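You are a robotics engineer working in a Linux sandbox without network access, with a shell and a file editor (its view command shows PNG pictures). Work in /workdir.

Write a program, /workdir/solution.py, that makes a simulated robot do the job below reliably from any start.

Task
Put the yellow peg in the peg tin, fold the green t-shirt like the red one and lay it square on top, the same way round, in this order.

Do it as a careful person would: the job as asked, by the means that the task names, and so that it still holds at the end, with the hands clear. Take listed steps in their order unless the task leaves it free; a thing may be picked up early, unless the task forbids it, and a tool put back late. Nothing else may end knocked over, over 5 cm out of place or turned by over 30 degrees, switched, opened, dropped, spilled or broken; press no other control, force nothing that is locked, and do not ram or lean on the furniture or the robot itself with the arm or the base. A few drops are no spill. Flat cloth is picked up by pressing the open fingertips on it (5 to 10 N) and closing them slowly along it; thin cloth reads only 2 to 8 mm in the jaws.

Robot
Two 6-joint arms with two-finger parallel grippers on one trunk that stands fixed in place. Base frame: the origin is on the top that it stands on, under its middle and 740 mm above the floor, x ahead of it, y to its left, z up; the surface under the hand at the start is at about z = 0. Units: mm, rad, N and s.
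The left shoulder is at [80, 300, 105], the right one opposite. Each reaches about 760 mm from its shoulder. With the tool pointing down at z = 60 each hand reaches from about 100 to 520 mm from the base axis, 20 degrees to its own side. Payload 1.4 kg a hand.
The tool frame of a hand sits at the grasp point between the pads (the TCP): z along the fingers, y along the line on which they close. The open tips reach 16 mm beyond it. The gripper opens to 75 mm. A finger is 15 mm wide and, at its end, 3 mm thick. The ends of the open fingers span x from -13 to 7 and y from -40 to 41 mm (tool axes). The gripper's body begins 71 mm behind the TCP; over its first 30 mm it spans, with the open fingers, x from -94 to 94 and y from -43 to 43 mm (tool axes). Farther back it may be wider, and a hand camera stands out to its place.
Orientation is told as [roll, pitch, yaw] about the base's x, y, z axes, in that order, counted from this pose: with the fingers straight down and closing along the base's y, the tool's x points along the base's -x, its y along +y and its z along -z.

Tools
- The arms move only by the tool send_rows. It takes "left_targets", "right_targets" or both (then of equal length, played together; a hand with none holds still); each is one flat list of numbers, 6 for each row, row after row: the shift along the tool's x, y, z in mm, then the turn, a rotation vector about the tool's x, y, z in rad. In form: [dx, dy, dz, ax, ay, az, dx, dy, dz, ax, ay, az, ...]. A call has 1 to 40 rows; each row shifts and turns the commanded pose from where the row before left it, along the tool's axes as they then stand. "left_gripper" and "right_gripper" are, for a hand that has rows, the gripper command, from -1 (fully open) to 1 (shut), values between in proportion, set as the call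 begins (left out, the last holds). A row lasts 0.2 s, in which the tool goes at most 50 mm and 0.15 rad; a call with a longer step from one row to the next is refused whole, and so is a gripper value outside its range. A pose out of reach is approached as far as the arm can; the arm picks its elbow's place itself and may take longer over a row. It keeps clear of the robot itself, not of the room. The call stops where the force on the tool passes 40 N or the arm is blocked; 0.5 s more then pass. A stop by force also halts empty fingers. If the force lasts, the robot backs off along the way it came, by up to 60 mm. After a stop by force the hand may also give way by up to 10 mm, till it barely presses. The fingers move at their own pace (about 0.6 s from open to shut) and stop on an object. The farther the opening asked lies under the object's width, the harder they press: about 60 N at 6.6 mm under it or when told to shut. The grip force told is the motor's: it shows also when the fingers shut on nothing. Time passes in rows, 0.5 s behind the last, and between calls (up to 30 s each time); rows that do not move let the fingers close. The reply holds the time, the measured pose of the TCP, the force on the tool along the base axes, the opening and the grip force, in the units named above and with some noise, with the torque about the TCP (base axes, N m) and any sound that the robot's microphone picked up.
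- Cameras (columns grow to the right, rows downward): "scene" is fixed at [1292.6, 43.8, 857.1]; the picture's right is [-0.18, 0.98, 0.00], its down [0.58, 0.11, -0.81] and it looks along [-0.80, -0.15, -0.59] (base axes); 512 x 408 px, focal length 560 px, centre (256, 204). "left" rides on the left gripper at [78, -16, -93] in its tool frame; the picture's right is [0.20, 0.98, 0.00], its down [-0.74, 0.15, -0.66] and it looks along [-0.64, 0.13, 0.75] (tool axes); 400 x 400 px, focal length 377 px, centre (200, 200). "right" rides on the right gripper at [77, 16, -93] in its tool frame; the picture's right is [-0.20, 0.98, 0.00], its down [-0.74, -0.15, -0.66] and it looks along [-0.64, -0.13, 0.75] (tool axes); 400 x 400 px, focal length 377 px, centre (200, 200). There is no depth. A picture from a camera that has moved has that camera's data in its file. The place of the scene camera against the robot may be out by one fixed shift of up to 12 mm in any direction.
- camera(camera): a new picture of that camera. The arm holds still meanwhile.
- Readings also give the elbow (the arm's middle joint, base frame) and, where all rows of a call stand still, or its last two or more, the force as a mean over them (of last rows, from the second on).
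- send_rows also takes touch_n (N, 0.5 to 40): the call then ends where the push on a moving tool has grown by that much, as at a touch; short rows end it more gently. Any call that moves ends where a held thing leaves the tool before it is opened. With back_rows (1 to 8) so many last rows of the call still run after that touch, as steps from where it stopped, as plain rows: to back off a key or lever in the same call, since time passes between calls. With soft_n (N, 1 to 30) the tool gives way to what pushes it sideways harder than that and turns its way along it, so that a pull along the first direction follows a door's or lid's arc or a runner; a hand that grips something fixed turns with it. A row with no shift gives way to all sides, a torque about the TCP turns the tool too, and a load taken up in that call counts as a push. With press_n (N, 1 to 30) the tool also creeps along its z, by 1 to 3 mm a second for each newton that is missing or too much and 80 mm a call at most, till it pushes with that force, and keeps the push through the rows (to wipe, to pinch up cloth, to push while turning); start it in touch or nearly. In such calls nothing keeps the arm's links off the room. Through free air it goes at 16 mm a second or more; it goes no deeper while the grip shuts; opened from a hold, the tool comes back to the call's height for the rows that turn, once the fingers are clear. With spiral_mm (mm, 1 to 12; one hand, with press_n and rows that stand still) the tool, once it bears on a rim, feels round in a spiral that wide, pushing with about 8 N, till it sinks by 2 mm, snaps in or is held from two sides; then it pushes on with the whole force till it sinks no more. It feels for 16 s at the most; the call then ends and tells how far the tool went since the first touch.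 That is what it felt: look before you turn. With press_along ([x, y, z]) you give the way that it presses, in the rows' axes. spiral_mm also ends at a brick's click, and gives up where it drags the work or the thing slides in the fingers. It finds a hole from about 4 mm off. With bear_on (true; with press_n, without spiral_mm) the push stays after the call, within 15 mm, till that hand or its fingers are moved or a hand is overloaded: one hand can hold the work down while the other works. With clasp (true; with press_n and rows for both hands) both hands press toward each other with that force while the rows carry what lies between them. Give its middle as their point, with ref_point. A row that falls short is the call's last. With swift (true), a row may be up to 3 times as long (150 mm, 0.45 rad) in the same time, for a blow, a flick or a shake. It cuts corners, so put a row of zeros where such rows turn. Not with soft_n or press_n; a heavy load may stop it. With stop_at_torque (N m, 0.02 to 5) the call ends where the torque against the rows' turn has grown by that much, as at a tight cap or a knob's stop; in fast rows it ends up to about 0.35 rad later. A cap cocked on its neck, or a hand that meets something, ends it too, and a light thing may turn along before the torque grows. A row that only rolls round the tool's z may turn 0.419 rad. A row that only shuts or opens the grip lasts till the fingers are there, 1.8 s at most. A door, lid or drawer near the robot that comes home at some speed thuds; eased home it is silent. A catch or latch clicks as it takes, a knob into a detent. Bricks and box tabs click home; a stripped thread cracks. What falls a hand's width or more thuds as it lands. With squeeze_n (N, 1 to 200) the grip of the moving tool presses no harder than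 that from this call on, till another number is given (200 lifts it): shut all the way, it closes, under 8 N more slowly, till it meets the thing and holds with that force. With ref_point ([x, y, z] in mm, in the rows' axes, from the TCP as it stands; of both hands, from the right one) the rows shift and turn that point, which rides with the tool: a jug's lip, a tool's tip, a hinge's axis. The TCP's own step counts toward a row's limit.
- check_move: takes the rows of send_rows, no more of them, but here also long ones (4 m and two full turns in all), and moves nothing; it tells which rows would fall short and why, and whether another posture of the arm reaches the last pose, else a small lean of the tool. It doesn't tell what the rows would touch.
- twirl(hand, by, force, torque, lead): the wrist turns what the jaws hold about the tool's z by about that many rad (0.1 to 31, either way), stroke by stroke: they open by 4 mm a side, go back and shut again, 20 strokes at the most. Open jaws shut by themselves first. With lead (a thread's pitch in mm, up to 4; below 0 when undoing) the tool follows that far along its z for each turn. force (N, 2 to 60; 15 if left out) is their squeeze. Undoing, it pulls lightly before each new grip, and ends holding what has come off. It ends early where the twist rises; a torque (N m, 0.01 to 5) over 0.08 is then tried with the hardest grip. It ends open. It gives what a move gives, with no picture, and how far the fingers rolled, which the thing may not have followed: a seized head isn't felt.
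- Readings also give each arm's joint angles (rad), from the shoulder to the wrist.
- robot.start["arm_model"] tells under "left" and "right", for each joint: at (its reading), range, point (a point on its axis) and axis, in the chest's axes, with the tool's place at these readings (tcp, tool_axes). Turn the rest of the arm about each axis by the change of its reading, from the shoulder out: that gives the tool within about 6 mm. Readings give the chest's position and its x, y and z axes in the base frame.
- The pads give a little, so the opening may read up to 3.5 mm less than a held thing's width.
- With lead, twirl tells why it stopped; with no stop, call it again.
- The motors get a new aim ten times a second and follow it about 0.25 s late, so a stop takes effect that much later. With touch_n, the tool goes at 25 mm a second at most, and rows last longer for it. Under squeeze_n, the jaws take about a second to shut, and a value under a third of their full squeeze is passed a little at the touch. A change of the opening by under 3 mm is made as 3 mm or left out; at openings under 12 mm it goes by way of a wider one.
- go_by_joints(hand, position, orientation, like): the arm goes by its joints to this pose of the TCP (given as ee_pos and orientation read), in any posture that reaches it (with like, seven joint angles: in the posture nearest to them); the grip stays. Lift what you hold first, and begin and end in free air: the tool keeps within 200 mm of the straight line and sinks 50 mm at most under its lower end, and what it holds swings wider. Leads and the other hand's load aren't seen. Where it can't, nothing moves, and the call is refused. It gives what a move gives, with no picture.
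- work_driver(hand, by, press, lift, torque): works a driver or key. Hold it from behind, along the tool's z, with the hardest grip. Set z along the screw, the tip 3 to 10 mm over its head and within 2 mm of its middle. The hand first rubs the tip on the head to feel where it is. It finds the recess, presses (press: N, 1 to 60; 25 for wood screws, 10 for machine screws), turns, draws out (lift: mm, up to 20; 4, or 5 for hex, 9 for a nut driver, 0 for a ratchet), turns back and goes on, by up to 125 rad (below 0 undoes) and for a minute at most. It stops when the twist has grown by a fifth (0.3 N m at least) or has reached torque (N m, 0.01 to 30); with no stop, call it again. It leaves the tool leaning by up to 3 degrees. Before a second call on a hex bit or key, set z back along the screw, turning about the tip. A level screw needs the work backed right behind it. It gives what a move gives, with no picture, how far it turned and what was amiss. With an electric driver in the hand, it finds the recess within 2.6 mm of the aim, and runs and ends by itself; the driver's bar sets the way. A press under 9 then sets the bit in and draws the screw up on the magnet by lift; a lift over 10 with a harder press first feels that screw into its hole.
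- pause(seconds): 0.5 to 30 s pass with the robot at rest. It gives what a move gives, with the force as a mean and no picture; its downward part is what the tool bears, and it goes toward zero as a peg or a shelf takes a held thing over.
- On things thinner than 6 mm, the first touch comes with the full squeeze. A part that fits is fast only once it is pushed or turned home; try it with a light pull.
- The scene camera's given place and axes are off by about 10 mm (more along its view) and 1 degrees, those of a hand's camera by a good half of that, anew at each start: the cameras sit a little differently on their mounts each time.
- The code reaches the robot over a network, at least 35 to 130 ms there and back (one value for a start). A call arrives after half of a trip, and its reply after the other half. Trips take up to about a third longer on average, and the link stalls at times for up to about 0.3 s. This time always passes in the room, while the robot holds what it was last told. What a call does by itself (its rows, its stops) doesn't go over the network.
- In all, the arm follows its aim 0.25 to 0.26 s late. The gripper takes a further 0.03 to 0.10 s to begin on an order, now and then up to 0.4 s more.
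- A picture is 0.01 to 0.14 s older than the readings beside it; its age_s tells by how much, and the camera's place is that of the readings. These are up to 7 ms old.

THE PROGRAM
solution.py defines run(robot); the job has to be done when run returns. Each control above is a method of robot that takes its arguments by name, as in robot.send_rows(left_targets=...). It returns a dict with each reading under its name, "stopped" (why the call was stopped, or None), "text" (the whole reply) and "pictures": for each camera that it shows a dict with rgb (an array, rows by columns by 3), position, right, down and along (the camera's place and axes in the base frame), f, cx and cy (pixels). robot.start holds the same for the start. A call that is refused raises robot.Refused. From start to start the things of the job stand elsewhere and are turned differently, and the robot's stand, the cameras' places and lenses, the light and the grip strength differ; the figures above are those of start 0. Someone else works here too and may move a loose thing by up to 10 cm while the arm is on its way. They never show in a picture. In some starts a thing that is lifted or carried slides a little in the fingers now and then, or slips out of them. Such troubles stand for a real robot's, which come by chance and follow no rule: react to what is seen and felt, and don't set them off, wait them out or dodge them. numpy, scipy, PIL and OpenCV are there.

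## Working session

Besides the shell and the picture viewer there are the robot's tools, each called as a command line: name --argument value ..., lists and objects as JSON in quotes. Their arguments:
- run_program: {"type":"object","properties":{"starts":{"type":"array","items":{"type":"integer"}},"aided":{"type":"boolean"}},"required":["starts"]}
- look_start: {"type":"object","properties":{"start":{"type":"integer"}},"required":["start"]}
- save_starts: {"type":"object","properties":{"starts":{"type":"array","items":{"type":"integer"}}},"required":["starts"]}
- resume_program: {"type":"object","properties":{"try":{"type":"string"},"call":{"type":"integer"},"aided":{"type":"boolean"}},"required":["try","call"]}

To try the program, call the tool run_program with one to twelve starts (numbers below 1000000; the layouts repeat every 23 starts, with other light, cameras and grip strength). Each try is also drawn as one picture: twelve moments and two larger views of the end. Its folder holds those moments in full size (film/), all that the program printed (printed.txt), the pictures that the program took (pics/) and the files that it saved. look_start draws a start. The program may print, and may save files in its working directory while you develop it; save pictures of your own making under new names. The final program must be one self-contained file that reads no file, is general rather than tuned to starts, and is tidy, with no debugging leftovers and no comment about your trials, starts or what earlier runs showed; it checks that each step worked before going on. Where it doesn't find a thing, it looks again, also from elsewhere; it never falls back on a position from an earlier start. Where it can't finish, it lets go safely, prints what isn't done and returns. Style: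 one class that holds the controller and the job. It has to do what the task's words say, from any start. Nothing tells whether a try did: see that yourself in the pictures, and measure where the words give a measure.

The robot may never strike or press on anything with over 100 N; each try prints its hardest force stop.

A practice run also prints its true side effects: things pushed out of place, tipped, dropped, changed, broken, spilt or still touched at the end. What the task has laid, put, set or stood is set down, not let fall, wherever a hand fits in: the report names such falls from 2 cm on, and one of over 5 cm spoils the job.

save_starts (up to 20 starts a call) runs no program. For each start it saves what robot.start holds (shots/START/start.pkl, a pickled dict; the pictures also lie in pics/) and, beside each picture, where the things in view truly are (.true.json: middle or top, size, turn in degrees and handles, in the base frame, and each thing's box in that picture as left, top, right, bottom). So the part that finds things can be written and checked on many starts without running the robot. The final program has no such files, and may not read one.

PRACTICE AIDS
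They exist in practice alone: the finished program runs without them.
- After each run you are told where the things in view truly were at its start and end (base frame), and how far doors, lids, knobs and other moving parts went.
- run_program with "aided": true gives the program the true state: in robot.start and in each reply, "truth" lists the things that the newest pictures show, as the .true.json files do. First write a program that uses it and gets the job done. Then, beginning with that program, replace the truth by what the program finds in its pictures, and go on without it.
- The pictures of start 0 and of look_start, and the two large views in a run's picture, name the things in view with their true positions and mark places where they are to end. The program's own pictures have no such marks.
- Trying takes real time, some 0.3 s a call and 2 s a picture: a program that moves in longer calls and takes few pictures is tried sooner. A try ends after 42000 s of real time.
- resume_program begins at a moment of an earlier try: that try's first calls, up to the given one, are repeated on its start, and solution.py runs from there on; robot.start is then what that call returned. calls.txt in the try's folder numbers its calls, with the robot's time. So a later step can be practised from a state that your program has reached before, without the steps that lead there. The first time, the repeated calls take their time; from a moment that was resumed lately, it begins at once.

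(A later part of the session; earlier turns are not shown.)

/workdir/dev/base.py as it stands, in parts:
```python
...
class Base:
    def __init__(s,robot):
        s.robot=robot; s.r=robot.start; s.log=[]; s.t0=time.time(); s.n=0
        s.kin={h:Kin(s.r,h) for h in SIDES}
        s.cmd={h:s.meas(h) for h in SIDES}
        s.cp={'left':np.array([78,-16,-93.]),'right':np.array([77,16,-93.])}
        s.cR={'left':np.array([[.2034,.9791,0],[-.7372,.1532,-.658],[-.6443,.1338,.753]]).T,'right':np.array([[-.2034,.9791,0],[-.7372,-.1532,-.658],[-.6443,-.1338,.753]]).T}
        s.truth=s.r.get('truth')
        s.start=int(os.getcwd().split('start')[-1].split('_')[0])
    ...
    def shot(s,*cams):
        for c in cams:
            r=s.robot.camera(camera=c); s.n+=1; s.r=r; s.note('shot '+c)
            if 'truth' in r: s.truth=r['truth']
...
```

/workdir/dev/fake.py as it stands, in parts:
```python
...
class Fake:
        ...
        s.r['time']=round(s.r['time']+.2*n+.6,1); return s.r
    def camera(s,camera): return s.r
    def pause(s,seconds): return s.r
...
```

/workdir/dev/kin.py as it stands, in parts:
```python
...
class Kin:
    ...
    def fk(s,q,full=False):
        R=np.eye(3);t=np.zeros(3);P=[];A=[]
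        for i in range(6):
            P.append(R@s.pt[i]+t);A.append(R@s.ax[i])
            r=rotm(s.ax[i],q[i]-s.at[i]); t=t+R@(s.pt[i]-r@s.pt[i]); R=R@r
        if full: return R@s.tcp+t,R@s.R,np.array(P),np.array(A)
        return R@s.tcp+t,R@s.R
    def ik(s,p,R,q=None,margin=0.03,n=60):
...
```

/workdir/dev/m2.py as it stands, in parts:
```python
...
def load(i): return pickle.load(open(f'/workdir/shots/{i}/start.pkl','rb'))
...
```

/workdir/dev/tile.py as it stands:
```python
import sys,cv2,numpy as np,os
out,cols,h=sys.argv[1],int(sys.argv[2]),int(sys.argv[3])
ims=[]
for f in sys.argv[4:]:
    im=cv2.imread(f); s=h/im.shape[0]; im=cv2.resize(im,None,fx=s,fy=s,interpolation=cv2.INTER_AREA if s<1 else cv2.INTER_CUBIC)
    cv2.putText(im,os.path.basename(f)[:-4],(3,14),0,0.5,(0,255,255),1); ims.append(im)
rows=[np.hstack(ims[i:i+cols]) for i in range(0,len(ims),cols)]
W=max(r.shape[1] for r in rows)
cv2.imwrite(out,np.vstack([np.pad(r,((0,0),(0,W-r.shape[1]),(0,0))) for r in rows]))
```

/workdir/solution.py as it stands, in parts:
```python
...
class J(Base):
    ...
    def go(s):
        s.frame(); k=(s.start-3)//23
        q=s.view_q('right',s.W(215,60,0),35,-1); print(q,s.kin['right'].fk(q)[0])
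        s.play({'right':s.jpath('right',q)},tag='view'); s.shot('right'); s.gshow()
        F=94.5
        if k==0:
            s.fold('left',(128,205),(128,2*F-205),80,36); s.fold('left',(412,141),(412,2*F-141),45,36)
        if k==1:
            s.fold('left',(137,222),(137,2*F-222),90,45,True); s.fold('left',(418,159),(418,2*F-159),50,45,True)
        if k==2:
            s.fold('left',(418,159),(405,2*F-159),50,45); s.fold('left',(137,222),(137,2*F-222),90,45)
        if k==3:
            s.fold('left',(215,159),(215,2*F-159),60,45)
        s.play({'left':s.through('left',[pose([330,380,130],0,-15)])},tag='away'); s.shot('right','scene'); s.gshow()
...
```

run_program --starts '[3,26,49,72]' --aided true

```text
start 3: the program crashed; ended at 6 s after 2 calls; force stops 0; side effects: none; picture: runs/004_start3/film.png
truly, at the start (base frame, mm): yellow peg middle [563.0, -205.0, 8.0], turned -58.0 degrees; camp tin top [492.0, -324.0, 4.0], turned 95.0 degrees; green t-shirt middle [296.0, 48.0, 2.0], its own corners (two of the hem, then the upper outer ends) [[532.0, 208.0, 2.0], [523.0, -125.0, 2.0], [174.0, -201.0, 3.0], [189.0, 303.0, 2.0]], the middle of its top edge [93.0, 54.0, 2.0], 100% lying open; dolly peg middle [487.0, -343.0, 12.0], turned 5.0 degrees; peg tin middle [492.0, -324.0, 18.0], turned 95.0 degrees; dolly peg middle [501.0, -361.0, 12.0], turned -175.0 degrees; folded red t-shirt middle [444.0, 461.0, 31.0], turned 104.0 degrees; folded blue t-shirt middle [442.0, 463.0, 10.0], turned 102.0 degrees; lamp battery middle [270.0, -620.0, 141.0], turned 94.0 degrees; battery charger middle [440.0, -680.0, 150.0], turned -90.0 degrees; lamp battery middle [270.0, -700.0, 141.0], turned 97.0 degrees
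truly, at the end (base frame, mm): yellow peg middle [563.0, -205.0, 8.0], turned -58.0 degrees; camp tin top [492.0, -324.0, 4.0], turned 95.0 degrees; green t-shirt middle [296.0, 48.0, 2.0], its own corners (two of the hem, then the upper outer ends) [[532.0, 208.0, 2.0], [523.0, -125.0, 2.0], [174.0, -201.0, 3.0], [189.0, 303.0, 2.0]], the middle of its top edge [93.0, 54.0, 2.0], 100% lying open; folded red t-shirt middle [444.0, 461.0, 31.0], turned 104.0 degrees; folded blue t-shirt middle [442.0, 463.0, 10.0], turned 102.0 degrees
[ 1.56453628 -0.43907729  1.5242598   1.45589     2.33161589 -1.97949   ] [205.34653324 -95.82304543 383.7648428 ]
#1 t=6.0 w=18 view right tip [214.9 -87.3 372.5] err [0.7 1.8 0.5] [ 0.7  0.8 -0.1] F [-1.1, 1.6, 4.2] gap 74.9 
   shirt [[532.0, 208.0, 2.0], [523.0, -125.0, 2.0], [174.0, -201.0, 3.0], [189.0, 303.0, 2.0]] neck [93.0, 54.0, 2.0] top 8.0 open 1.0
pitch 0
Traceback (most recent call last):
  File "solution.py", line 45, in run
    def run(robot): J(robot).go()
                    ~~~~~~~~~~~^^
  File "solution.py", line 37, in go
    s.fold('left',(128,205),(128,2*F-205),80,36); s.fold('left',(412,141),(412,2*F-141),45,36)
    ~~~~~~^^^^^^^^^^^^^^^^^^^^^^^^^^^^^^^^^^^^^^
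  File "solution.py", line 10, in fold
    path=s.jpath(h,s.ik(h,P(*a,50))); path+=s.line(path[-1],P(*a,12),25)
  File "/workdir/dev/base.py", line 56, in jpath
    k=s.kin[h]; q0=k.ik(*s.cmd[h],s.q(h),margin=0)[0]
                                  ~~~^^^
  File "/workdir/dev/base.py", line 21, in q
    def q(s,h): return np.array(s.r[h+'_joint angles'])[[0,1,3,4,5,6]]
                                ~~~^^^^^^^^^^^^^^^^^^^
KeyError: 'left_joint angles'

start 26: the program crashed; ended at 6 s after 2 calls; force stops 0; side effects: none; picture: runs/004_start26/film.png
truly, at the start (base frame, mm): yellow peg middle [563.0, -205.0, 8.0], turned -58.0 degrees; camp tin top [492.0, -324.0, 4.0], turned 95.0 degrees; green t-shirt middle [296.0, 48.0, 2.0], its own corners (two of the hem, then the upper outer ends) [[532.0, 208.0, 2.0], [523.0, -125.0, 2.0], [174.0, -201.0, 3.0], [189.0, 303.0, 2.0]], the middle of its top edge [93.0, 54.0, 2.0], 100% lying open; dolly peg middle [487.0, -343.0, 12.0], turned 5.0 degrees; peg tin middle [492.0, -324.0, 18.0], turned 95.0 degrees; dolly peg middle [501.0, -361.0, 12.0], turned -175.0 degrees; folded red t-shirt middle [444.0, 461.0, 31.0], turned 104.0 degrees; folded blue t-shirt middle [442.0, 463.0, 10.0], turned 102.0 degrees; lamp battery middle [270.0, -620.0, 141.0], turned 94.0 degrees; battery charger middle [440.0, -680.0, 150.0], turned -90.0 degrees; lamp battery middle [270.0, -700.0, 141.0], turned 97.0 degrees
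truly, at the end (base frame, mm): yellow peg middle [563.0, -205.0, 8.0], turned -58.0 degrees; camp tin top [492.0, -324.0, 4.0], turned 95.0 degrees; green t-shirt middle [296.0, 48.0, 2.0], its own corners (two of the hem, then the upper outer ends) [[532.0, 208.0, 2.0], [523.0, -125.0, 2.0], [174.0, -201.0, 3.0], [189.0, 303.0, 2.0]], the middle of its top edge [93.0, 54.0, 2.0], 100% lying open; folded red t-shirt middle [444.0, 461.0, 31.0], turned 104.0 degrees; folded blue t-shirt middle [442.0, 463.0, 10.0], turned 102.0 degrees
[ 1.56484227 -0.43895584  1.52403562  1.45589     2.33191923 -1.97949   ] [205.2238839  -95.82622758 383.75556429]
#1 t=6.2 w=19 view right tip [214.6 -87.1 372.2] err [0.4 2.  0.2] [ 0.6  0.7 -0.1] F [-1.0, 1.5, 4.7] gap 75.1 
   shirt [[532.0, 208.0, 2.0], [523.0, -125.0, 2.0], [174.0, -201.0, 3.0], [189.0, 303.0, 2.0]] neck [93.0, 54.0, 2.0] top 8.0 open 1.0
pitch 0
Traceback (most recent call last):
  File "solution.py", line 45, in run
    def run(robot): J(robot).go()
                    ~~~~~~~~~~~^^
  File "solution.py", line 39, in go
    s.fold('left',(137,222),(137,2*F-222),90,45,True); s.fold('left',(418,159),(418,2*F-159),50,45,True)
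    ~~~~~~^^^^^^^^^^^^^^^^^^^^^^^^^^^^^^^^^^^^^^^^^^^
  File "solution.py", line 10, in fold
    path=s.jpath(h,s.ik(h,P(*a,50))); path+=s.line(path[-1],P(*a,12),25)
  File "/workdir/dev/base.py", line 56, in jpath
    k=s.kin[h]; q0=k.ik(*s.cmd[h],s.q(h),margin=0)[0]
                                  ~~~^^^
  File "/workdir/dev/base.py", line 21, in q
    def q(s,h): return np.array(s.r[h+'_joint angles'])[[0,1,3,4,5,6]]
                                ~~~^^^^^^^^^^^^^^^^^^^
KeyError: 'left_joint angles'

start 49: the program crashed; ended at 6 s after 2 calls; force stops 0; side effects: none; picture: runs/004_start49/film.png
truly, at the start (base frame, mm): yellow peg middle [563.0, -205.0, 8.0], turned -58.0 degrees; camp tin top [492.0, -324.0, 4.0], turned 95.0 degrees; green t-shirt middle [296.0, 48.0, 2.0], its own corners (two of the hem, then the upper outer ends) [[532.0, 208.0, 2.0], [523.0, -125.0, 2.0], [174.0, -201.0, 3.0], [189.0, 303.0, 2.0]], the middle of its top edge [93.0, 54.0, 2.0], 100% lying open; dolly peg middle [487.0, -343.0, 12.0], turned 5.0 degrees; peg tin middle [492.0, -324.0, 18.0], turned 95.0 degrees; dolly peg middle [501.0, -361.0, 12.0], turned -175.0 degrees; folded red t-shirt middle [444.0, 461.0, 31.0], turned 104.0 degrees; folded blue t-shirt middle [442.0, 463.0, 10.0], turned 102.0 degrees; lamp battery middle [270.0, -620.0, 141.0], turned 94.0 degrees
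truly, at the end (base frame, mm): yellow peg middle [563.0, -205.0, 8.0], turned -58.0 degrees; camp tin top [492.0, -324.0, 4.0], turned 95.0 degrees; green t-shirt middle [296.0, 48.0, 2.0], its own corners (two of the hem, then the upper outer ends) [[532.0, 208.0, 2.0], [523.0, -125.0, 2.0], [174.0, -201.0, 3.0], [189.0, 303.0, 2.0]], the middle of its top edge [93.0, 54.0, 2.0], 100% lying open; folded red t-shirt middle [444.0, 461.0, 31.0], turned 104.0 degrees; folded blue t-shirt middle [442.0, 463.0, 10.0], turned 102.0 degrees
[ 1.56441387 -0.43886753  1.52395645  1.45589     2.33182607 -1.97949   ] [205.19132831 -95.98994335 383.85964461]
#1 t=6.1 w=17 view right tip [213.9 -87.5 373.3] err [-0.3  1.7  1.2] [ 1.1  0.6 -0.1] F [0.1, 1.8, 3.1] gap 75.0 
   shirt [[532.0, 208.0, 2.0], [523.0, -125.0, 2.0], [174.0, -201.0, 3.0], [189.0, 303.0, 2.0]] neck [93.0, 54.0, 2.0] top 8.0 open 1.0
pitch -15
Traceback (most recent call last):
  File "solution.py", line 45, in run
    def run(robot): J(robot).go()
                    ~~~~~~~~~~~^^
  File "solution.py", line 41, in go
    s.fold('left',(418,159),(405,2*F-159),50,45); s.fold('left',(137,222),(137,2*F-222),90,45)
    ~~~~~~^^^^^^^^^^^^^^^^^^^^^^^^^^^^^^^^^^^^^^
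  File "solution.py", line 10, in fold
    path=s.jpath(h,s.ik(h,P(*a,50))); path+=s.line(path[-1],P(*a,12),25)
  File "/workdir/dev/base.py", line 56, in jpath
    k=s.kin[h]; q0=k.ik(*s.cmd[h],s.q(h),margin=0)[0]
                                  ~~~^^^
  File "/workdir/dev/base.py", line 21, in q
    def q(s,h): return np.array(s.r[h+'_joint angles'])[[0,1,3,4,5,6]]
                                ~~~^^^^^^^^^^^^^^^^^^^
KeyError: 'left_joint angles'

start 72: the program crashed; ended at 6 s after 2 calls; force stops 0; side effects: none; picture: runs/004_start72/film.png
truly, at the start (base frame, mm): yellow peg middle [563.0, -205.0, 8.0], turned -58.0 degrees; camp tin top [492.0, -324.0, 4.0], turned 95.0 degrees; green t-shirt middle [296.0, 48.0, 2.0], its own corners (two of the hem, then the upper outer ends) [[532.0, 208.0, 2.0], [523.0, -125.0, 2.0], [174.0, -201.0, 3.0], [189.0, 303.0, 2.0]], the middle of its top edge [93.0, 54.0, 2.0], 100% lying open; dolly peg middle [487.0, -343.0, 12.0], turned 5.0 degrees; peg tin middle [492.0, -324.0, 18.0], turned 95.0 degrees; dolly peg middle [501.0, -361.0, 12.0], turned -175.0 degrees; folded red t-shirt middle [444.0, 461.0, 31.0], turned 104.0 degrees; folded blue t-shirt middle [442.0, 463.0, 10.0], turned 102.0 degrees; lamp battery middle [270.0, -620.0, 141.0], turned 94.0 degrees; battery charger middle [440.0, -680.0, 150.0], turned -90.0 degrees; battery charger power button middle [482.0, -728.0, 183.0], slid to -0.0 (shut 0.0, open 3.0)
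truly, at the end (base frame, mm): yellow peg middle [563.0, -205.0, 8.0], turned -58.0 degrees; camp tin top [492.0, -324.0, 4.0], turned 95.0 degrees; green t-shirt middle [296.0, 48.0, 2.0], its own corners (two of the hem, then the upper outer ends) [[532.0, 208.0, 2.0], [523.0, -125.0, 2.0], [174.0, -201.0, 3.0], [189.0, 303.0, 2.0]], the middle of its top edge [93.0, 54.0, 2.0], 100% lying open; folded red t-shirt middle [444.0, 461.0, 31.0], turned 104.0 degrees; folded blue t-shirt middle [442.0, 463.0, 10.0], turned 102.0 degrees
truly, parts that move: battery charger power button slides from 0 (shut) to 3 (open) mm: -0 at the start, -0 to -0 on the way, -0 at the end
[ 1.56449859 -0.43897002  1.52393663  1.45589     2.33175351 -1.97949   ] [205.26702169 -95.92276006 383.75740783]
#1 t=6.0 w=19 view right tip [214.6 -88.6 372.9] err [0.3 0.6 0.9] [0.6 0.5 0.1] F [0.7, 2.0, 3.6] gap 75.0 
   shirt [[532.0, 208.0, 2.0], [523.0, -125.0, 2.0], [174.0, -201.0, 3.0], [189.0, 303.0, 2.0]] neck [93.0, 54.0, 2.0] top 8.0 open 1.0
pitch 0
Traceback (most recent call last):
  File "solution.py", line 45, in run
    def run(robot): J(robot).go()
                    ~~~~~~~~~~~^^
  File "solution.py", line 43, in go
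    s.fold('left',(215,159),(215,2*F-159),60,45)
    ~~~~~~^^^^^^^^^^^^^^^^^^^^^^^^^^^^^^^^^^^^^^
  File "solution.py", line 10, in fold
    path=s.jpath(h,s.ik(h,P(*a,50))); path+=s.line(path[-1],P(*a,12),25)
  File "/workdir/dev/base.py", line 56, in jpath
    k=s.kin[h]; q0=k.ik(*s.cmd[h],s.q(h),margin=0)[0]
                                  ~~~^^^
  File "/workdir/dev/base.py", line 21, in q
    def q(s,h): return np.array(s.r[h+'_joint angles'])[[0,1,3,4,5,6]]
                                ~~~^^^^^^^^^^^^^^^^^^^
KeyError: 'left_joint angles'
```

```bash
cd /workdir; stat -c '%y %n' runs/004*/solution.py runs/004*/log.pkl runs/004*/film | sort; python3 -c "
import pickle
L=pickle.load(open('runs/004_start3/log.pkl','rb')); print({k:(v if k!='truth' else 0) for k,v in L[-1]['r'].items()})"
sed -i "s/r=s.robot.camera(camera=c); s.n+=1; s.r=r; s.note('shot '+c)/r=s.robot.camera(camera=c); s.n+=1; s.r={**s.r,**r}; s.note('shot '+c)/" dev/base.py
sed -i "s/def camera(s,camera): return s.r/def camera(s,camera): return {k:s.r[k] for k in ('pictures','truth','text','stopped')}/" dev/fake.py
python3 dev/fake.py 3 26 | tail -1
python3 dev/tile.py view/t.png 4 400 $(for s in 3 26 49 72; do ls runs/004_start$s/pics/*right.png | tail -1; done)
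```

```text
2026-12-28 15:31:58.352348321 +0000 runs/004_start26/solution.py
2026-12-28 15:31:58.615351720 +0000 runs/004_start49/solution.py
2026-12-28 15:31:58.677684304 +0000 runs/004_start72/solution.py
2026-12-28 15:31:58.795030028 +0000 runs/004_start3/solution.py
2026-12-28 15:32:18.447647365 +0000 runs/004_start49/log.pkl
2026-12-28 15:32:19.880295929 +0000 runs/004_start3/log.pkl
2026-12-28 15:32:20.049461070 +0000 runs/004_start72/log.pkl
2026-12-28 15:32:20.289465272 +0000 runs/004_start26/log.pkl
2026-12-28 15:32:32.492791172 +0000 runs/004_start72/film
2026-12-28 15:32:34.000791235 +0000 runs/004_start49/film
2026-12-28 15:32:34.124791241 +0000 runs/004_start3/film
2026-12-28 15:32:34.628791262 +0000 runs/004_start26/film
{'stopped': None, 'text': 'taken', 'taken': '', 'truth': 0}
   shirt [[532.0, 208.0, 2.0], [523.0, -125.0, 2.0], [174.0, -201.0, 3.0], [189.0, 303.0, 2.0]] neck [93.0, 54.0, 2.0] top 8.0 open 1.0
```

View /workdir/view/t.png

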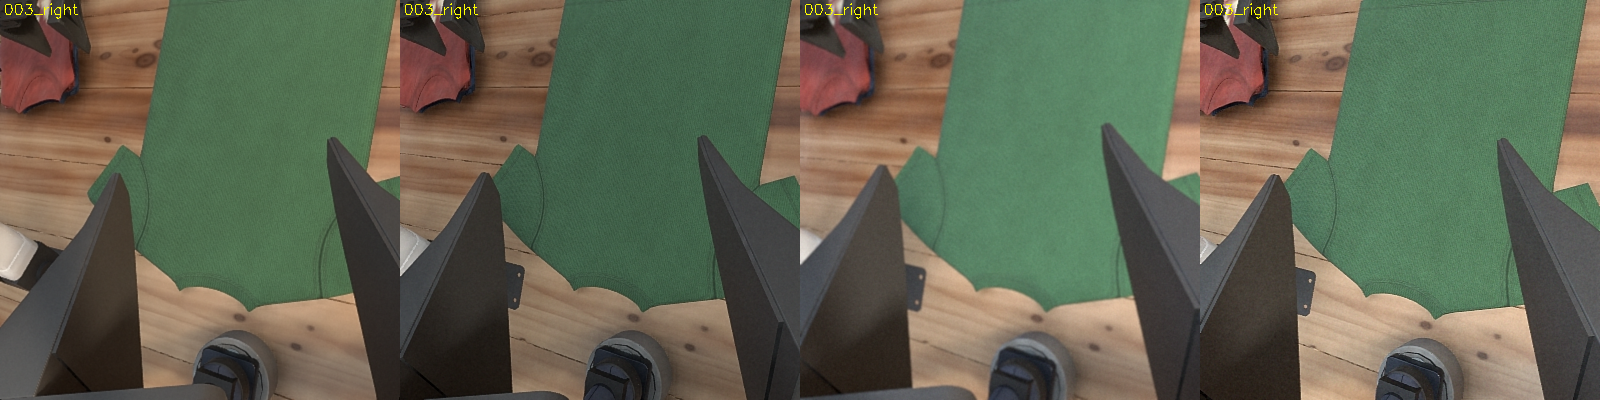

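```bash
cd /workdir; sed -i "s/s.W(215,60,0),35,-1/s.W(260,130,0),35,-1/" solution.py; sed -i "s/        s.robot=robot; s.r=robot.start;/        if 'fake' not in os.getcwd(): sys.stdout=open('out.txt','w',buffering=1)\n        s.robot=robot; s.r=robot.start;/" dev/base.py; python3 dev/fake.py 3 | head -3|cut -c1-150
```

```text
===== 3
[ 1.57826182 -0.35465843  1.37508703  1.45589     2.39979755 -1.97949   ] [208.42769762 -82.64226932 419.41712633]
#1 t=6.0 w=0 view right tip [218.3 -75.6 408.6] err [-0. -0. -0.] [ 0. -0.  0.] F [-0.5, 1.4, 0.5] gap 74.9 
Traceback (most recent call last):
  File "/workdir/dev/fake.py", line 37, in <module>
    m.run(Fake(i if os.path.exists(f'/workdir/shots/{i}') else i%23))
    ~~~~~^^^^^^^^^^^^^^^^^^^^^^^^^^^^^^^^^^^^^^^^^^^^^^^^^^^^^^^^^^^^
  File "/workdir/solution.py", line 45, in run
    def run(robot): J(robot).go()
                    ~~~~~~~~~~~^^
  File "/workdir/solution.py", line 37, in go
    s.fold('left',(128,205),(128,2*F-205),80,36); s.fold('left',(412,141),(412,2*F-141),45,36)
    ~~~~~~^^^^^^^^^^^^^^^^^^^^^^^^^^^^^^^^^^^^^^
  File "/workdir/solution.py", line 11, in fold
    s.play({h:path},{h:opening},'approach')
    ~~~~~~^^^^^^^^^^^^^^^^^^^^^^^^^^^^^^^^^
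  File "/workdir/dev/base.py", line 44, in play
    print(f"#{s.n} t={s.r['time']} w={time.time()-s.t0:.0f} {tag} {h} tip",s.tip(h).round(1),'err',(p-s.cmd[h][0]).round(1),np.degrees(Rot.from_matrix(R@s.cmd[h][1].T).as_rotvec()).round(1),'F',s.r[h+'_contact_force'],'gap',s.r[h+'_finger_gap'],s.r['stopped'] or '',flush=True)
    ~~~~~^^^^^^^^^^^^^^^^^^^^^^^^^^^^^^^^^^^^^^^^^^^^^^^^^^^^^^^^^^^^^^^^^^^^^^^^^^^^^^^^^^^^^^^^^^^^^^^^^^^^^^^^^^^^^^^^^^^^^^^^^^^^^^^^^^^^^^^^^^^^^^^^^^^^^^^^^^^^^^^^^^^^^^^^^^^^^^^^^^^^^^^^^^^^^^^^^^^^^^^^^^^^^^^^^^^^^^^^^^^^^^^^^^^^^^^^^^^^^^^^^^^^^^^^^^^^^^^^^^^^^^^^^^^^
BrokenPipeError: [Errno 32] Broken pipe
Exception ignored on flushing sys.stdout:
BrokenPipeError: [Errno 32] Broken pipe
```

run_program --starts '[3,26,49,72]' --aided true

```text
start 3: the program ran to its end; ended at 41 s after 37 calls; force stops 0; side effects: none; picture: runs/005_start3/film.png
truly, at the start (base frame, mm): yellow peg middle [563.0, -205.0, 8.0], turned -58.0 degrees; camp tin top [492.0, -324.0, 4.0], turned 95.0 degrees; green t-shirt middle [296.0, 48.0, 2.0], its own corners (two of the hem, then the upper outer ends) [[532.0, 208.0, 2.0], [523.0, -125.0, 2.0], [174.0, -201.0, 3.0], [189.0, 303.0, 2.0]], the middle of its top edge [93.0, 54.0, 2.0], 100% lying open; dolly peg middle [487.0, -343.0, 12.0], turned 5.0 degrees; peg tin middle [492.0, -324.0, 18.0], turned 95.0 degrees; dolly peg middle [501.0, -361.0, 12.0], turned -175.0 degrees; folded red t-shirt middle [444.0, 461.0, 31.0], turned 104.0 degrees; folded blue t-shirt middle [442.0, 463.0, 10.0], turned 102.0 degrees; lamp battery middle [270.0, -620.0, 141.0], turned 94.0 degrees; battery charger middle [440.0, -680.0, 150.0], turned -90.0 degrees; lamp battery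 middle [270.0, -700.0, 141.0], turned 97.0 degrees
truly, at the end (base frame, mm): yellow peg middle [563.0, -205.0, 8.0], turned -58.0 degrees; camp tin top [492.0, -324.0, 4.0], turned 95.0 degrees; green t-shirt middle [292.0, 29.0, 5.0], its own corners (two of the hem, then the upper outer ends) [[522.0, 134.0, 7.0], [512.0, -111.0, 2.0], [167.0, -182.0, 2.0], [192.0, 44.0, 28.0]], the middle of its top edge [93.0, 75.0, 2.0], 76% lying open; folded red t-shirt middle [444.0, 461.0, 31.0], turned 104.0 degrees; folded blue t-shirt middle [442.0, 463.0, 10.0], turned 102.0 degrees

start 26: the program ran to its end; ended at 40 s after 37 calls; force stops 0; side effects: none; picture: runs/005_start26/film.png
truly, at the start (base frame, mm): yellow peg middle [563.0, -205.0, 8.0], turned -58.0 degrees; camp tin top [492.0, -324.0, 4.0], turned 95.0 degrees; green t-shirt middle [296.0, 48.0, 2.0], its own corners (two of the hem, then the upper outer ends) [[532.0, 208.0, 2.0], [523.0, -125.0, 2.0], [174.0, -201.0, 3.0], [189.0, 303.0, 2.0]], the middle of its top edge [93.0, 54.0, 2.0], 100% lying open; dolly peg middle [487.0, -343.0, 12.0], turned 5.0 degrees; peg tin middle [492.0, -324.0, 18.0], turned 95.0 degrees; dolly peg middle [501.0, -361.0, 12.0], turned -175.0 degrees; folded red t-shirt middle [444.0, 461.0, 31.0], turned 104.0 degrees; folded blue t-shirt middle [442.0, 463.0, 10.0], turned 102.0 degrees; lamp battery middle [270.0, -620.0, 141.0], turned 94.0 degrees; battery charger middle [440.0, -680.0, 150.0], turned -90.0 degrees; lamp battery middle [270.0, -700.0, 141.0], turned 97.0 degrees
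truly, at the end (base frame, mm): yellow peg middle [563.0, -205.0, 8.0], turned -58.0 degrees; camp tin top [492.0, -324.0, 4.0], turned 95.0 degrees; green t-shirt middle [294.0, 27.0, 5.0], its own corners (two of the hem, then the upper outer ends) [[524.0, 135.0, 7.0], [515.0, -113.0, 2.0], [171.0, -186.0, 2.0], [208.0, -17.0, 22.0]], the middle of its top edge [93.0, 69.0, 2.0], 77% lying open; folded red t-shirt middle [444.0, 461.0, 31.0], turned 104.0 degrees; folded blue t-shirt middle [442.0, 463.0, 10.0], turned 102.0 degrees

start 49: the program ran to its end; ended at 41 s after 37 calls; force stops 0; side effects: none; picture: runs/005_start49/film.png
truly, at the start (base frame, mm): yellow peg middle [563.0, -205.0, 8.0], turned -58.0 degrees; camp tin top [492.0, -324.0, 4.0], turned 95.0 degrees; green t-shirt middle [296.0, 48.0, 2.0], its own corners (two of the hem, then the upper outer ends) [[532.0, 208.0, 2.0], [523.0, -125.0, 2.0], [174.0, -201.0, 3.0], [189.0, 303.0, 2.0]], the middle of its top edge [93.0, 54.0, 2.0], 100% lying open; dolly peg middle [487.0, -343.0, 12.0], turned 5.0 degrees; peg tin middle [492.0, -324.0, 18.0], turned 95.0 degrees; dolly peg middle [501.0, -361.0, 12.0], turned -175.0 degrees; folded red t-shirt middle [444.0, 461.0, 31.0], turned 104.0 degrees; folded blue t-shirt middle [442.0, 463.0, 10.0], turned 102.0 degrees; lamp battery middle [270.0, -620.0, 141.0], turned 94.0 degrees
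truly, at the end (base frame, mm): yellow peg middle [563.0, -205.0, 8.0], turned -58.0 degrees; camp tin top [492.0, -324.0, 4.0], turned 95.0 degrees; green t-shirt middle [306.0, 26.0, 5.0], its own corners (two of the hem, then the upper outer ends) [[501.0, 75.0, 10.0], [535.0, -108.0, 2.0], [186.0, -194.0, 2.0], [236.0, 11.0, 22.0]], the middle of its top edge [106.0, 61.0, 2.0], 79% lying open; folded red t-shirt middle [444.0, 461.0, 31.0], turned 104.0 degrees; folded blue t-shirt middle [442.0, 463.0, 10.0], turned 102.0 degrees

start 72: the program ran to its end; ended at 24 s after 21 calls; force stops 0; side effects: none; picture: runs/005_start72/film.png
truly, at the start (base frame, mm): yellow peg middle [563.0, -205.0, 8.0], turned -58.0 degrees; camp tin top [492.0, -324.0, 4.0], turned 95.0 degrees; green t-shirt middle [296.0, 48.0, 2.0], its own corners (two of the hem, then the upper outer ends) [[532.0, 208.0, 2.0], [523.0, -125.0, 2.0], [174.0, -201.0, 3.0], [189.0, 303.0, 2.0]], the middle of its top edge [93.0, 54.0, 2.0], 100% lying open; dolly peg middle [487.0, -343.0, 12.0], turned 5.0 degrees; peg tin middle [492.0, -324.0, 18.0], turned 95.0 degrees; dolly peg middle [501.0, -361.0, 12.0], turned -175.0 degrees; folded red t-shirt middle [444.0, 461.0, 31.0], turned 104.0 degrees; folded blue t-shirt middle [442.0, 463.0, 10.0], turned 102.0 degrees; lamp battery middle [270.0, -620.0, 141.0], turned 94.0 degrees; battery charger middle [440.0, -680.0, 150.0], turned -90.0 degrees; battery charger power button middle [482.0, -728.0, 183.0], slid to -0.0 (shut 0.0, open 3.0)
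truly, at the end (base frame, mm): yellow peg middle [563.0, -205.0, 8.0], turned -58.0 degrees; camp tin top [492.0, -324.0, 4.0], turned 95.0 degrees; green t-shirt middle [300.0, 44.0, 5.0], its own corners (two of the hem, then the upper outer ends) [[473.0, 210.0, 2.0], [522.0, -102.0, 2.0], [179.0, -186.0, 2.0], [280.0, 223.0, 1.0]], the middle of its top edge [97.0, 69.0, 2.0], 84% lying open; folded red t-shirt middle [444.0, 461.0, 31.0], turned 104.0 degrees; folded blue t-shirt middle [442.0, 463.0, 10.0], turned 102.0 degrees
truly, parts that move: battery charger power button slides from 0 (shut) to 3 (open) mm: -0 at the start, -0 to -0 on the way, -0 at the end
```

```bash
cd /workdir; cat runs/005_start26/out.txt | cut -c1-150 | grep -v shirt; grep -E "press|close|lift" runs/005_start49/out.txt | cut -c1-150;  python3 dev/tile.py view/t.png 7 280 $(for s in 3 26 49; do ls runs/005_start$s/pics/*right.png | tail -7; done) $(ls runs/005_start72/pics/*right.png | tail -4)
```

```text
[ 1.57868003 -0.35450942  1.3748892   1.45589     2.40019049 -1.97949   ] [208.2786682  -82.62634842 419.39819918]
#1 t=6.0 w=17 view right tip [219.  -72.8 405.6] err [ 1.   2.8 -2.8] [-0.1  0.8 -0. ] F [-0.1, 1.3, 4.0] gap 75.1 
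pitch 0
#3 t=8.2 w=25 approach left tip [237.9 271.4  16.2] err [ 1.4 -0.5  4.2] [-0.6 -0.6  0.2] F [1.1, 0.2, 2.9] gap 45.1 
#5 t=9.5 w=56 press left tip [237.3 271.1   0.7] err [ 0.9 -0.7 14.7] [-0.7 -0.4  0.2] F [0.6, 1.1, 14.5] gap 44.8 
#6 t=13.1 w=146 close left tip [237.  259.3   0.8] err [  0.6 -11.6  14.7] [-3.9 -0.2  0.3] F [0.8, -0.9, 16.0] gap 3.2 
#8 t=14.2 w=175 lift left tip [232.5 268.   15.4] err [-3.5 -3.6 -4.6] [-1.3  1.1  0.2] F [0.2, -2.0, -2.3] gap 3.0 
#9 t=16.4 w=230 arc1 left tip [230.9 144.8  89.8] err [-1.8  0.5 -0.2] [-0.9  0.1 -0.1] F [-2.4, 4.0, -2.6] gap 3.0 
#12 t=19.2 w=313 arc2 left tip [230.   15.1  24.3] err [ 1.  -1.7  6.3] [-1.2  0.  -0.1] F [0.9, 1.5, 1.4] gap 3.0 
#15 t=21.8 w=368 release left tip [231.2  72.9 108. ] err [ 0.5 -4.  -2. ] [-0.5  0.1 -0.2] F [2.9, -4.1, 1.8] gap 40.0 
pitch -20
#19 t=24.8 w=379 approach left tip [515.6 198.7  21.6] err [ 0.1 -2.1  9.5] [-0.8 -0.6  0.3] F [1.0, -0.3, 2.6] gap 45.1 
#21 t=26.2 w=383 press left tip [516.1 198.1   5.8] err [ 0.5 -2.7 19.7] [-0.8 -0.8  0.2] F [3.6, -1.6, 9.2] gap 45.1 
#22 t=29.6 w=393 close left tip [518.3 200.8   5.5] err [ 2.6 -0.2 19.3] [-0.1 -1.5  0.2] F [-1.2, -0.8, 6.9] gap 0.0 
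#24 t=30.8 w=397 lift left tip [514.  201.7  19.3] err [-1.4  0.7 -0.7] [ 0.2 -0.   0.2] F [-2.8, 0.9, -1.2] gap 0.0 
#25 t=32.2 w=401 arc1 left tip [512.6 138.   52.3] err [-1.1  1.7  2.3] [-0.5 -0.4 -0.2] F [-4.1, 1.8, -1.0] gap 0.0 
#28 t=34.1 w=408 arc2 left tip [512.6  72.6  26.3] err [0.8 0.8 8.2] [-0.7 -0.4 -0.1] F [-4.7, 3.5, 1.3] gap 0.0 
#31 t=36.8 w=415 release left tip [512.  130.4 101.2] err [-1.2 -1.7 -8.7] [ 0.5  0.9 -0.1] F [-7.2, 3.3, -4.3] gap 40.0 
#35 t=39.4 w=423 away left tip [333.6 380.9 129.5] err [ 3.5  0.8 -0.6] [ 0.5 -0.3  0. ] F [3.4, 1.2, 1.8] gap 40.0 
#5 t=10.2 w=74 press left tip [518.3 198.7   5.5] err [ 2.7 -2.  -6.6] [-0.4 -0.7 -0.3] F [4.5, -0.4, 7.2] gap 45.0 
#6 t=13.6 w=155 close left tip [520.4 193.3   5.8] err [ 4.6 -7.1 -6.4] [-1.9 -1.6 -0.3] F [4.2, -0.8, 8.6] gap 2.2 
#8 t=14.9 w=189 lift left tip [514.3 196.7  28.4] err [ -1.1  -3.9 -28.6] [-1.   0.1 -0.2] F [-4.8, 1.2, -1.4] gap 2.2 
#21 t=26.4 w=373 press left tip [240.3 273.6   1.8] err [  3.8   1.5 -10.2] [ 0.4 -0.6  0. ] F [0.9, 0.3, 7.3] gap 45.1 
#22 t=30.0 w=451 close left tip [239.7 268.1   1.6] err [  3.3  -3.5 -10.4] [-1.5 -0.4  0.2] F [-0.3, -1.0, 8.3] gap 3.4 
#24 t=31.3 w=478 lift left tip [235.2 270.8  33.6] err [ -0.9  -1.  -23.4] [-0.7  0.7  0.2] F [-0.7, -1.1, -3.4] gap 3.2 
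```

View /workdir/view/t.png

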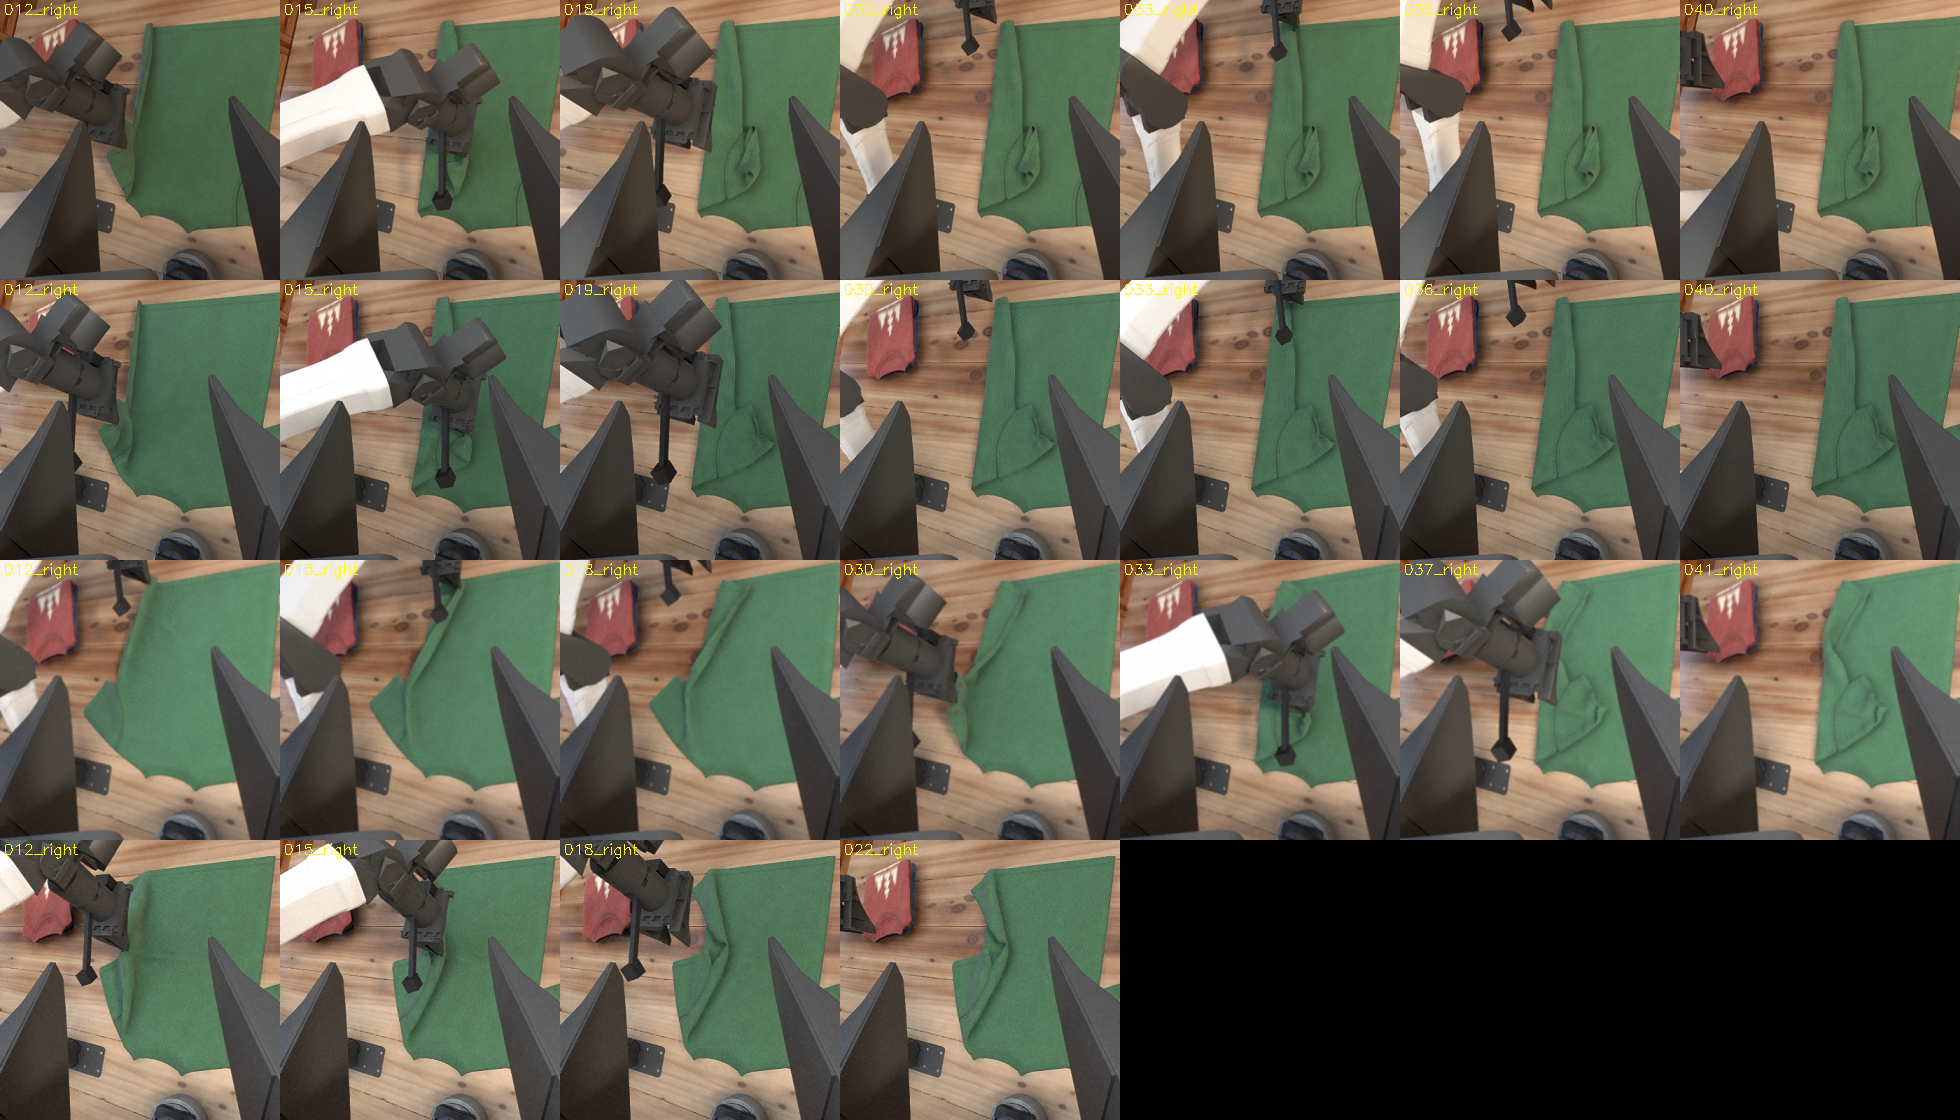

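```bash
cd /workdir; ls runs/005_start26/pics/*png | xargs -n1 basename | tr '\n' ' '; p=runs/005_start26/pics; q=runs/005_start49/pics; python3 dev/tile.py view/t.png 4 400 $(ls $p/*left.png | sed -n 2,5p) $(ls $q/*left.png | sed -n 2,5p) $(ls $p/*right.png | tail -1) $(ls $q/*right.png | tail -1) $(ls $p/*left.png | sed -n 8p)  $(ls $q/*left.png | sed -n 9p)
```

```text
000_left.png 000_right.png 000_scene.png 003_right.png 005_left.png 009_left.png 012_right.png 013_scene.png 015_right.png 016_left.png 019_right.png 020_scene.png 021_left.png 023_left.png 027_left.png 030_right.png 031_scene.png 033_right.png 034_left.png 036_right.png 037_scene.png 038_left.png 040_right.png 041_scene.png 
```

View /workdir/view/t.png

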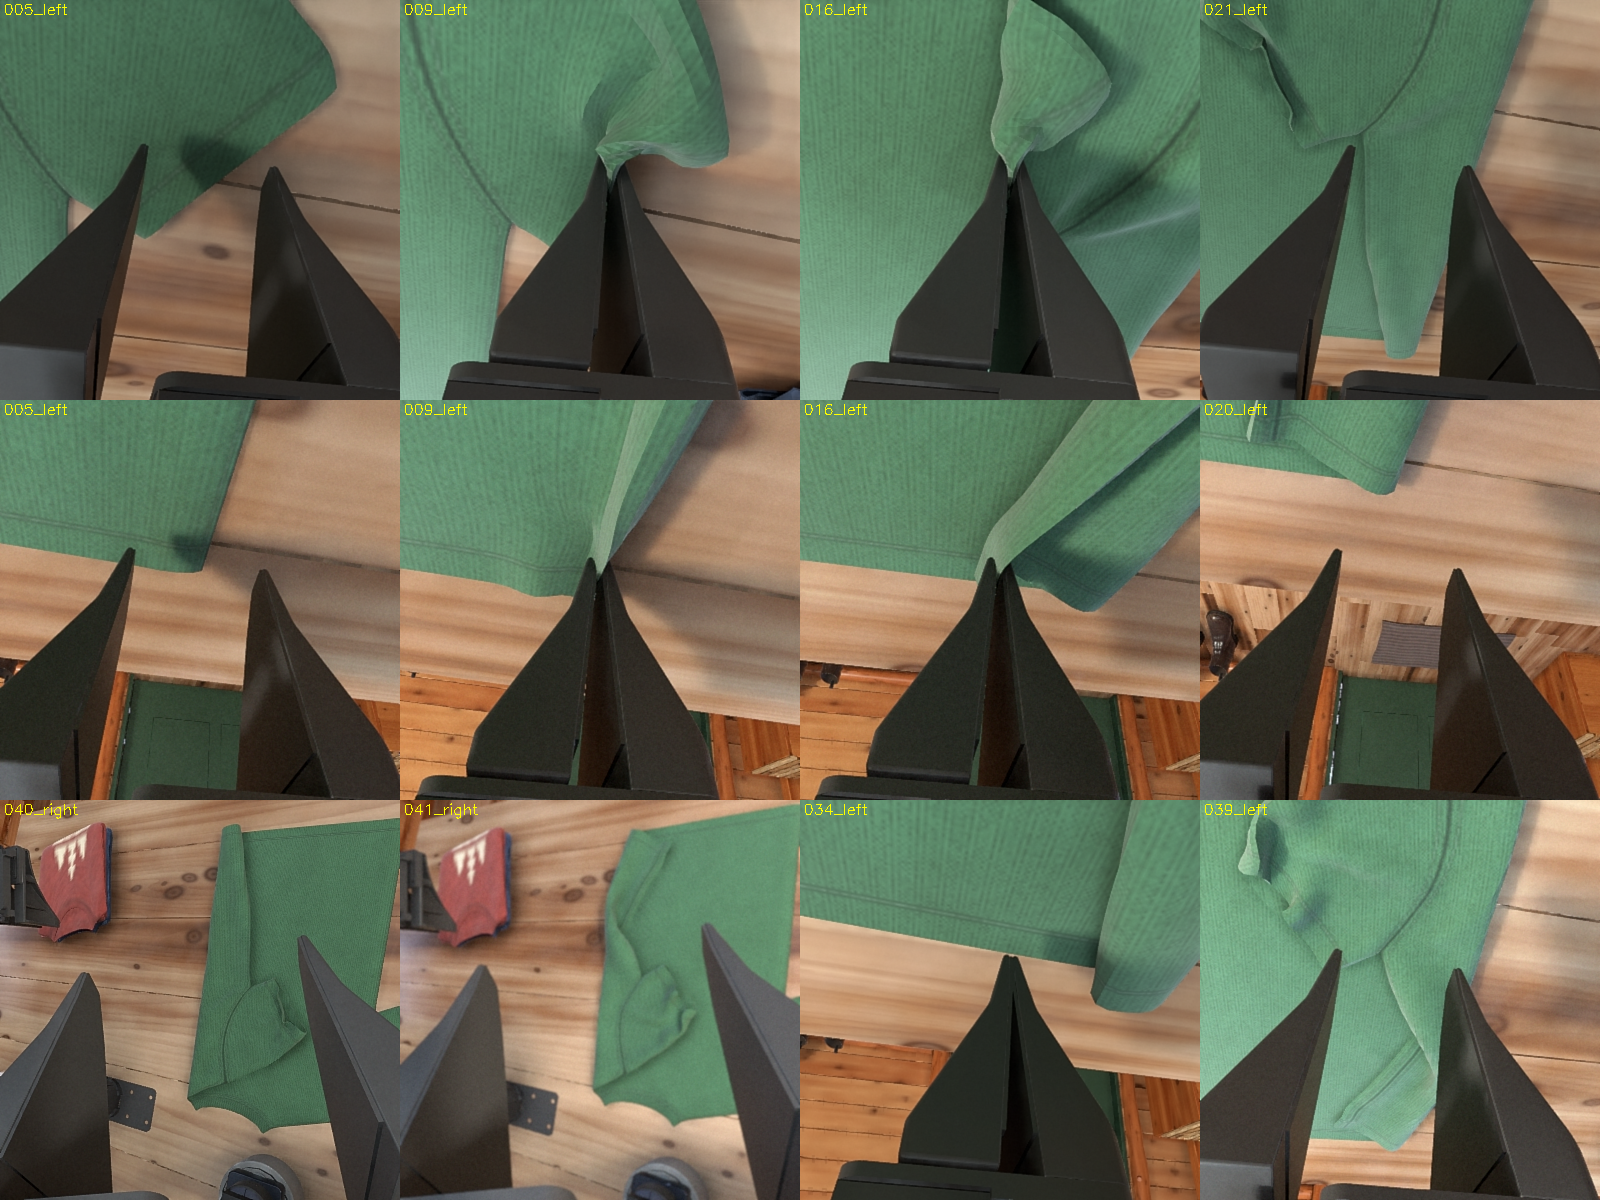

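```bash
cd /workdir; cat > dev/stiff.py <<'E'
import sys,glob; sys.path.insert(0,'dev')
from kin import *
st=pickle.load(open('shots/26/start.pkl','rb')); k=Kin(st,'left')
X=[];Y=[]
for e in pickle.load(open('runs/005_start26/log.pkl','rb')):
    if e['tag'].startswith('shot') or e['tag']=='view': continue
    r=e['r']; q=np.array(r['left_joint angles'])[[0,1,3,4,5,6]]
    qc,_=k.ik(*e['cmd']['left'],q,margin=0); p,R,P,A=k.fk(q,True)
    Jv=np.cross(A,p-P)/1000; tau=Jv@r['left_contact_force']+A@r['left_ft_torque']
    print(e['tag'].ljust(9),((q-qc)*1000).round(0),tau.round(2),(p-r['left_ee_pos']).round(1)); X.append(q-qc);Y.append(tau)
X=np.array(X);Y=np.array(Y); print((X*Y).sum(0)/(X*X).sum(0))
E
python3 dev/stiff.py
```

```text
approach  [ -7. -15.  -8.  10. -11.  -4.] [-0.05 -0.5  -0.88 -0.1  -0.01 -0.03] [-0.1 -0.1  0.1]
press     [ -7. -35. -37.  63. -11.  -4.] [-0.2  -2.32 -2.85  0.49 -0.17 -0.05] [0.5 0.1 0.1]
close     [ -0. -33. -35.  56. -67.   7.] [ 0.15 -2.7  -3.38  0.34 -0.53  0.05] [ 0.1 -0.  -0.2]
lift      [ -3.  13.  13. -10. -26.  -1.] [ 0.32  0.3   0.25 -0.24 -0.45  0.09] [-0.   0.2 -0.1]
arc1      [ -6. -13.  12.  -9. -14.  -9.] [-0.27  0.45  1.6   0.85  0.3  -0.2 ] [ 0.4 -0.2  0.3]
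arc2      [ -6. -15.  -5.   3. -12.  -9.] [-0.47 -0.38 -0.09  0.2   0.14 -0.1 ] [ 0.   0.5 -0.1]
release   [  5.  10.  -0. -12.  -7.   1.] [-0.01 -0.43 -1.66 -1.19 -0.22  0.22] [-0.2  0.1 -0.6]
approach  [  1. -18.  -7.  13.  -9.   8.] [ 0.01 -1.09 -0.94 -0.24 -0.02  0.03] [-0.2 -0.2  0.2]
press     [  1. -31. -27.  42.  -9.   8.] [ 0.28 -4.14 -3.59 -1.1   0.02  0.08] [ 0.2  0.2 -0.1]
close     [  1. -34. -18.  27.   5.   3.] [ 0.45 -2.89 -1.64 -0.02 -0.09  0.04] [-0.3 -0.  -0.3]
lift      [ 1. -5. 12. -7.  5.  3.] [-0.16  0.67  1.13  0.69  0.08 -0.02] [ 0.3 -0.1 -0.1]
arc1      [ -5. -18.  19. -13.  -9.  -8.] [-0.07  0.58  1.36  1.08 -0.01 -0.13] [ 0.3 -0.4  0.6]
arc2      [ -6. -17.  -2.   6.  -7.  -5.] [-0.41 -0.2   1.12  1.39  0.13 -0.22] [0.2 0.7 0.3]
release   [ 5. 12. 13. -7.  3.  2.] [-0.32  1.78  2.6   1.97  0.1  -0.05] [-0.1 -0.1  0.1]
away      [  5.   7.  -2. -12.   8.   3.] [-0.13 -0.35 -1.32 -0.94  0.06  0.02] [-0.1  0.1 -0.4]
[18.8946203  67.1569767  96.03958463 -0.38615832  7.2613616  13.79998558]
```

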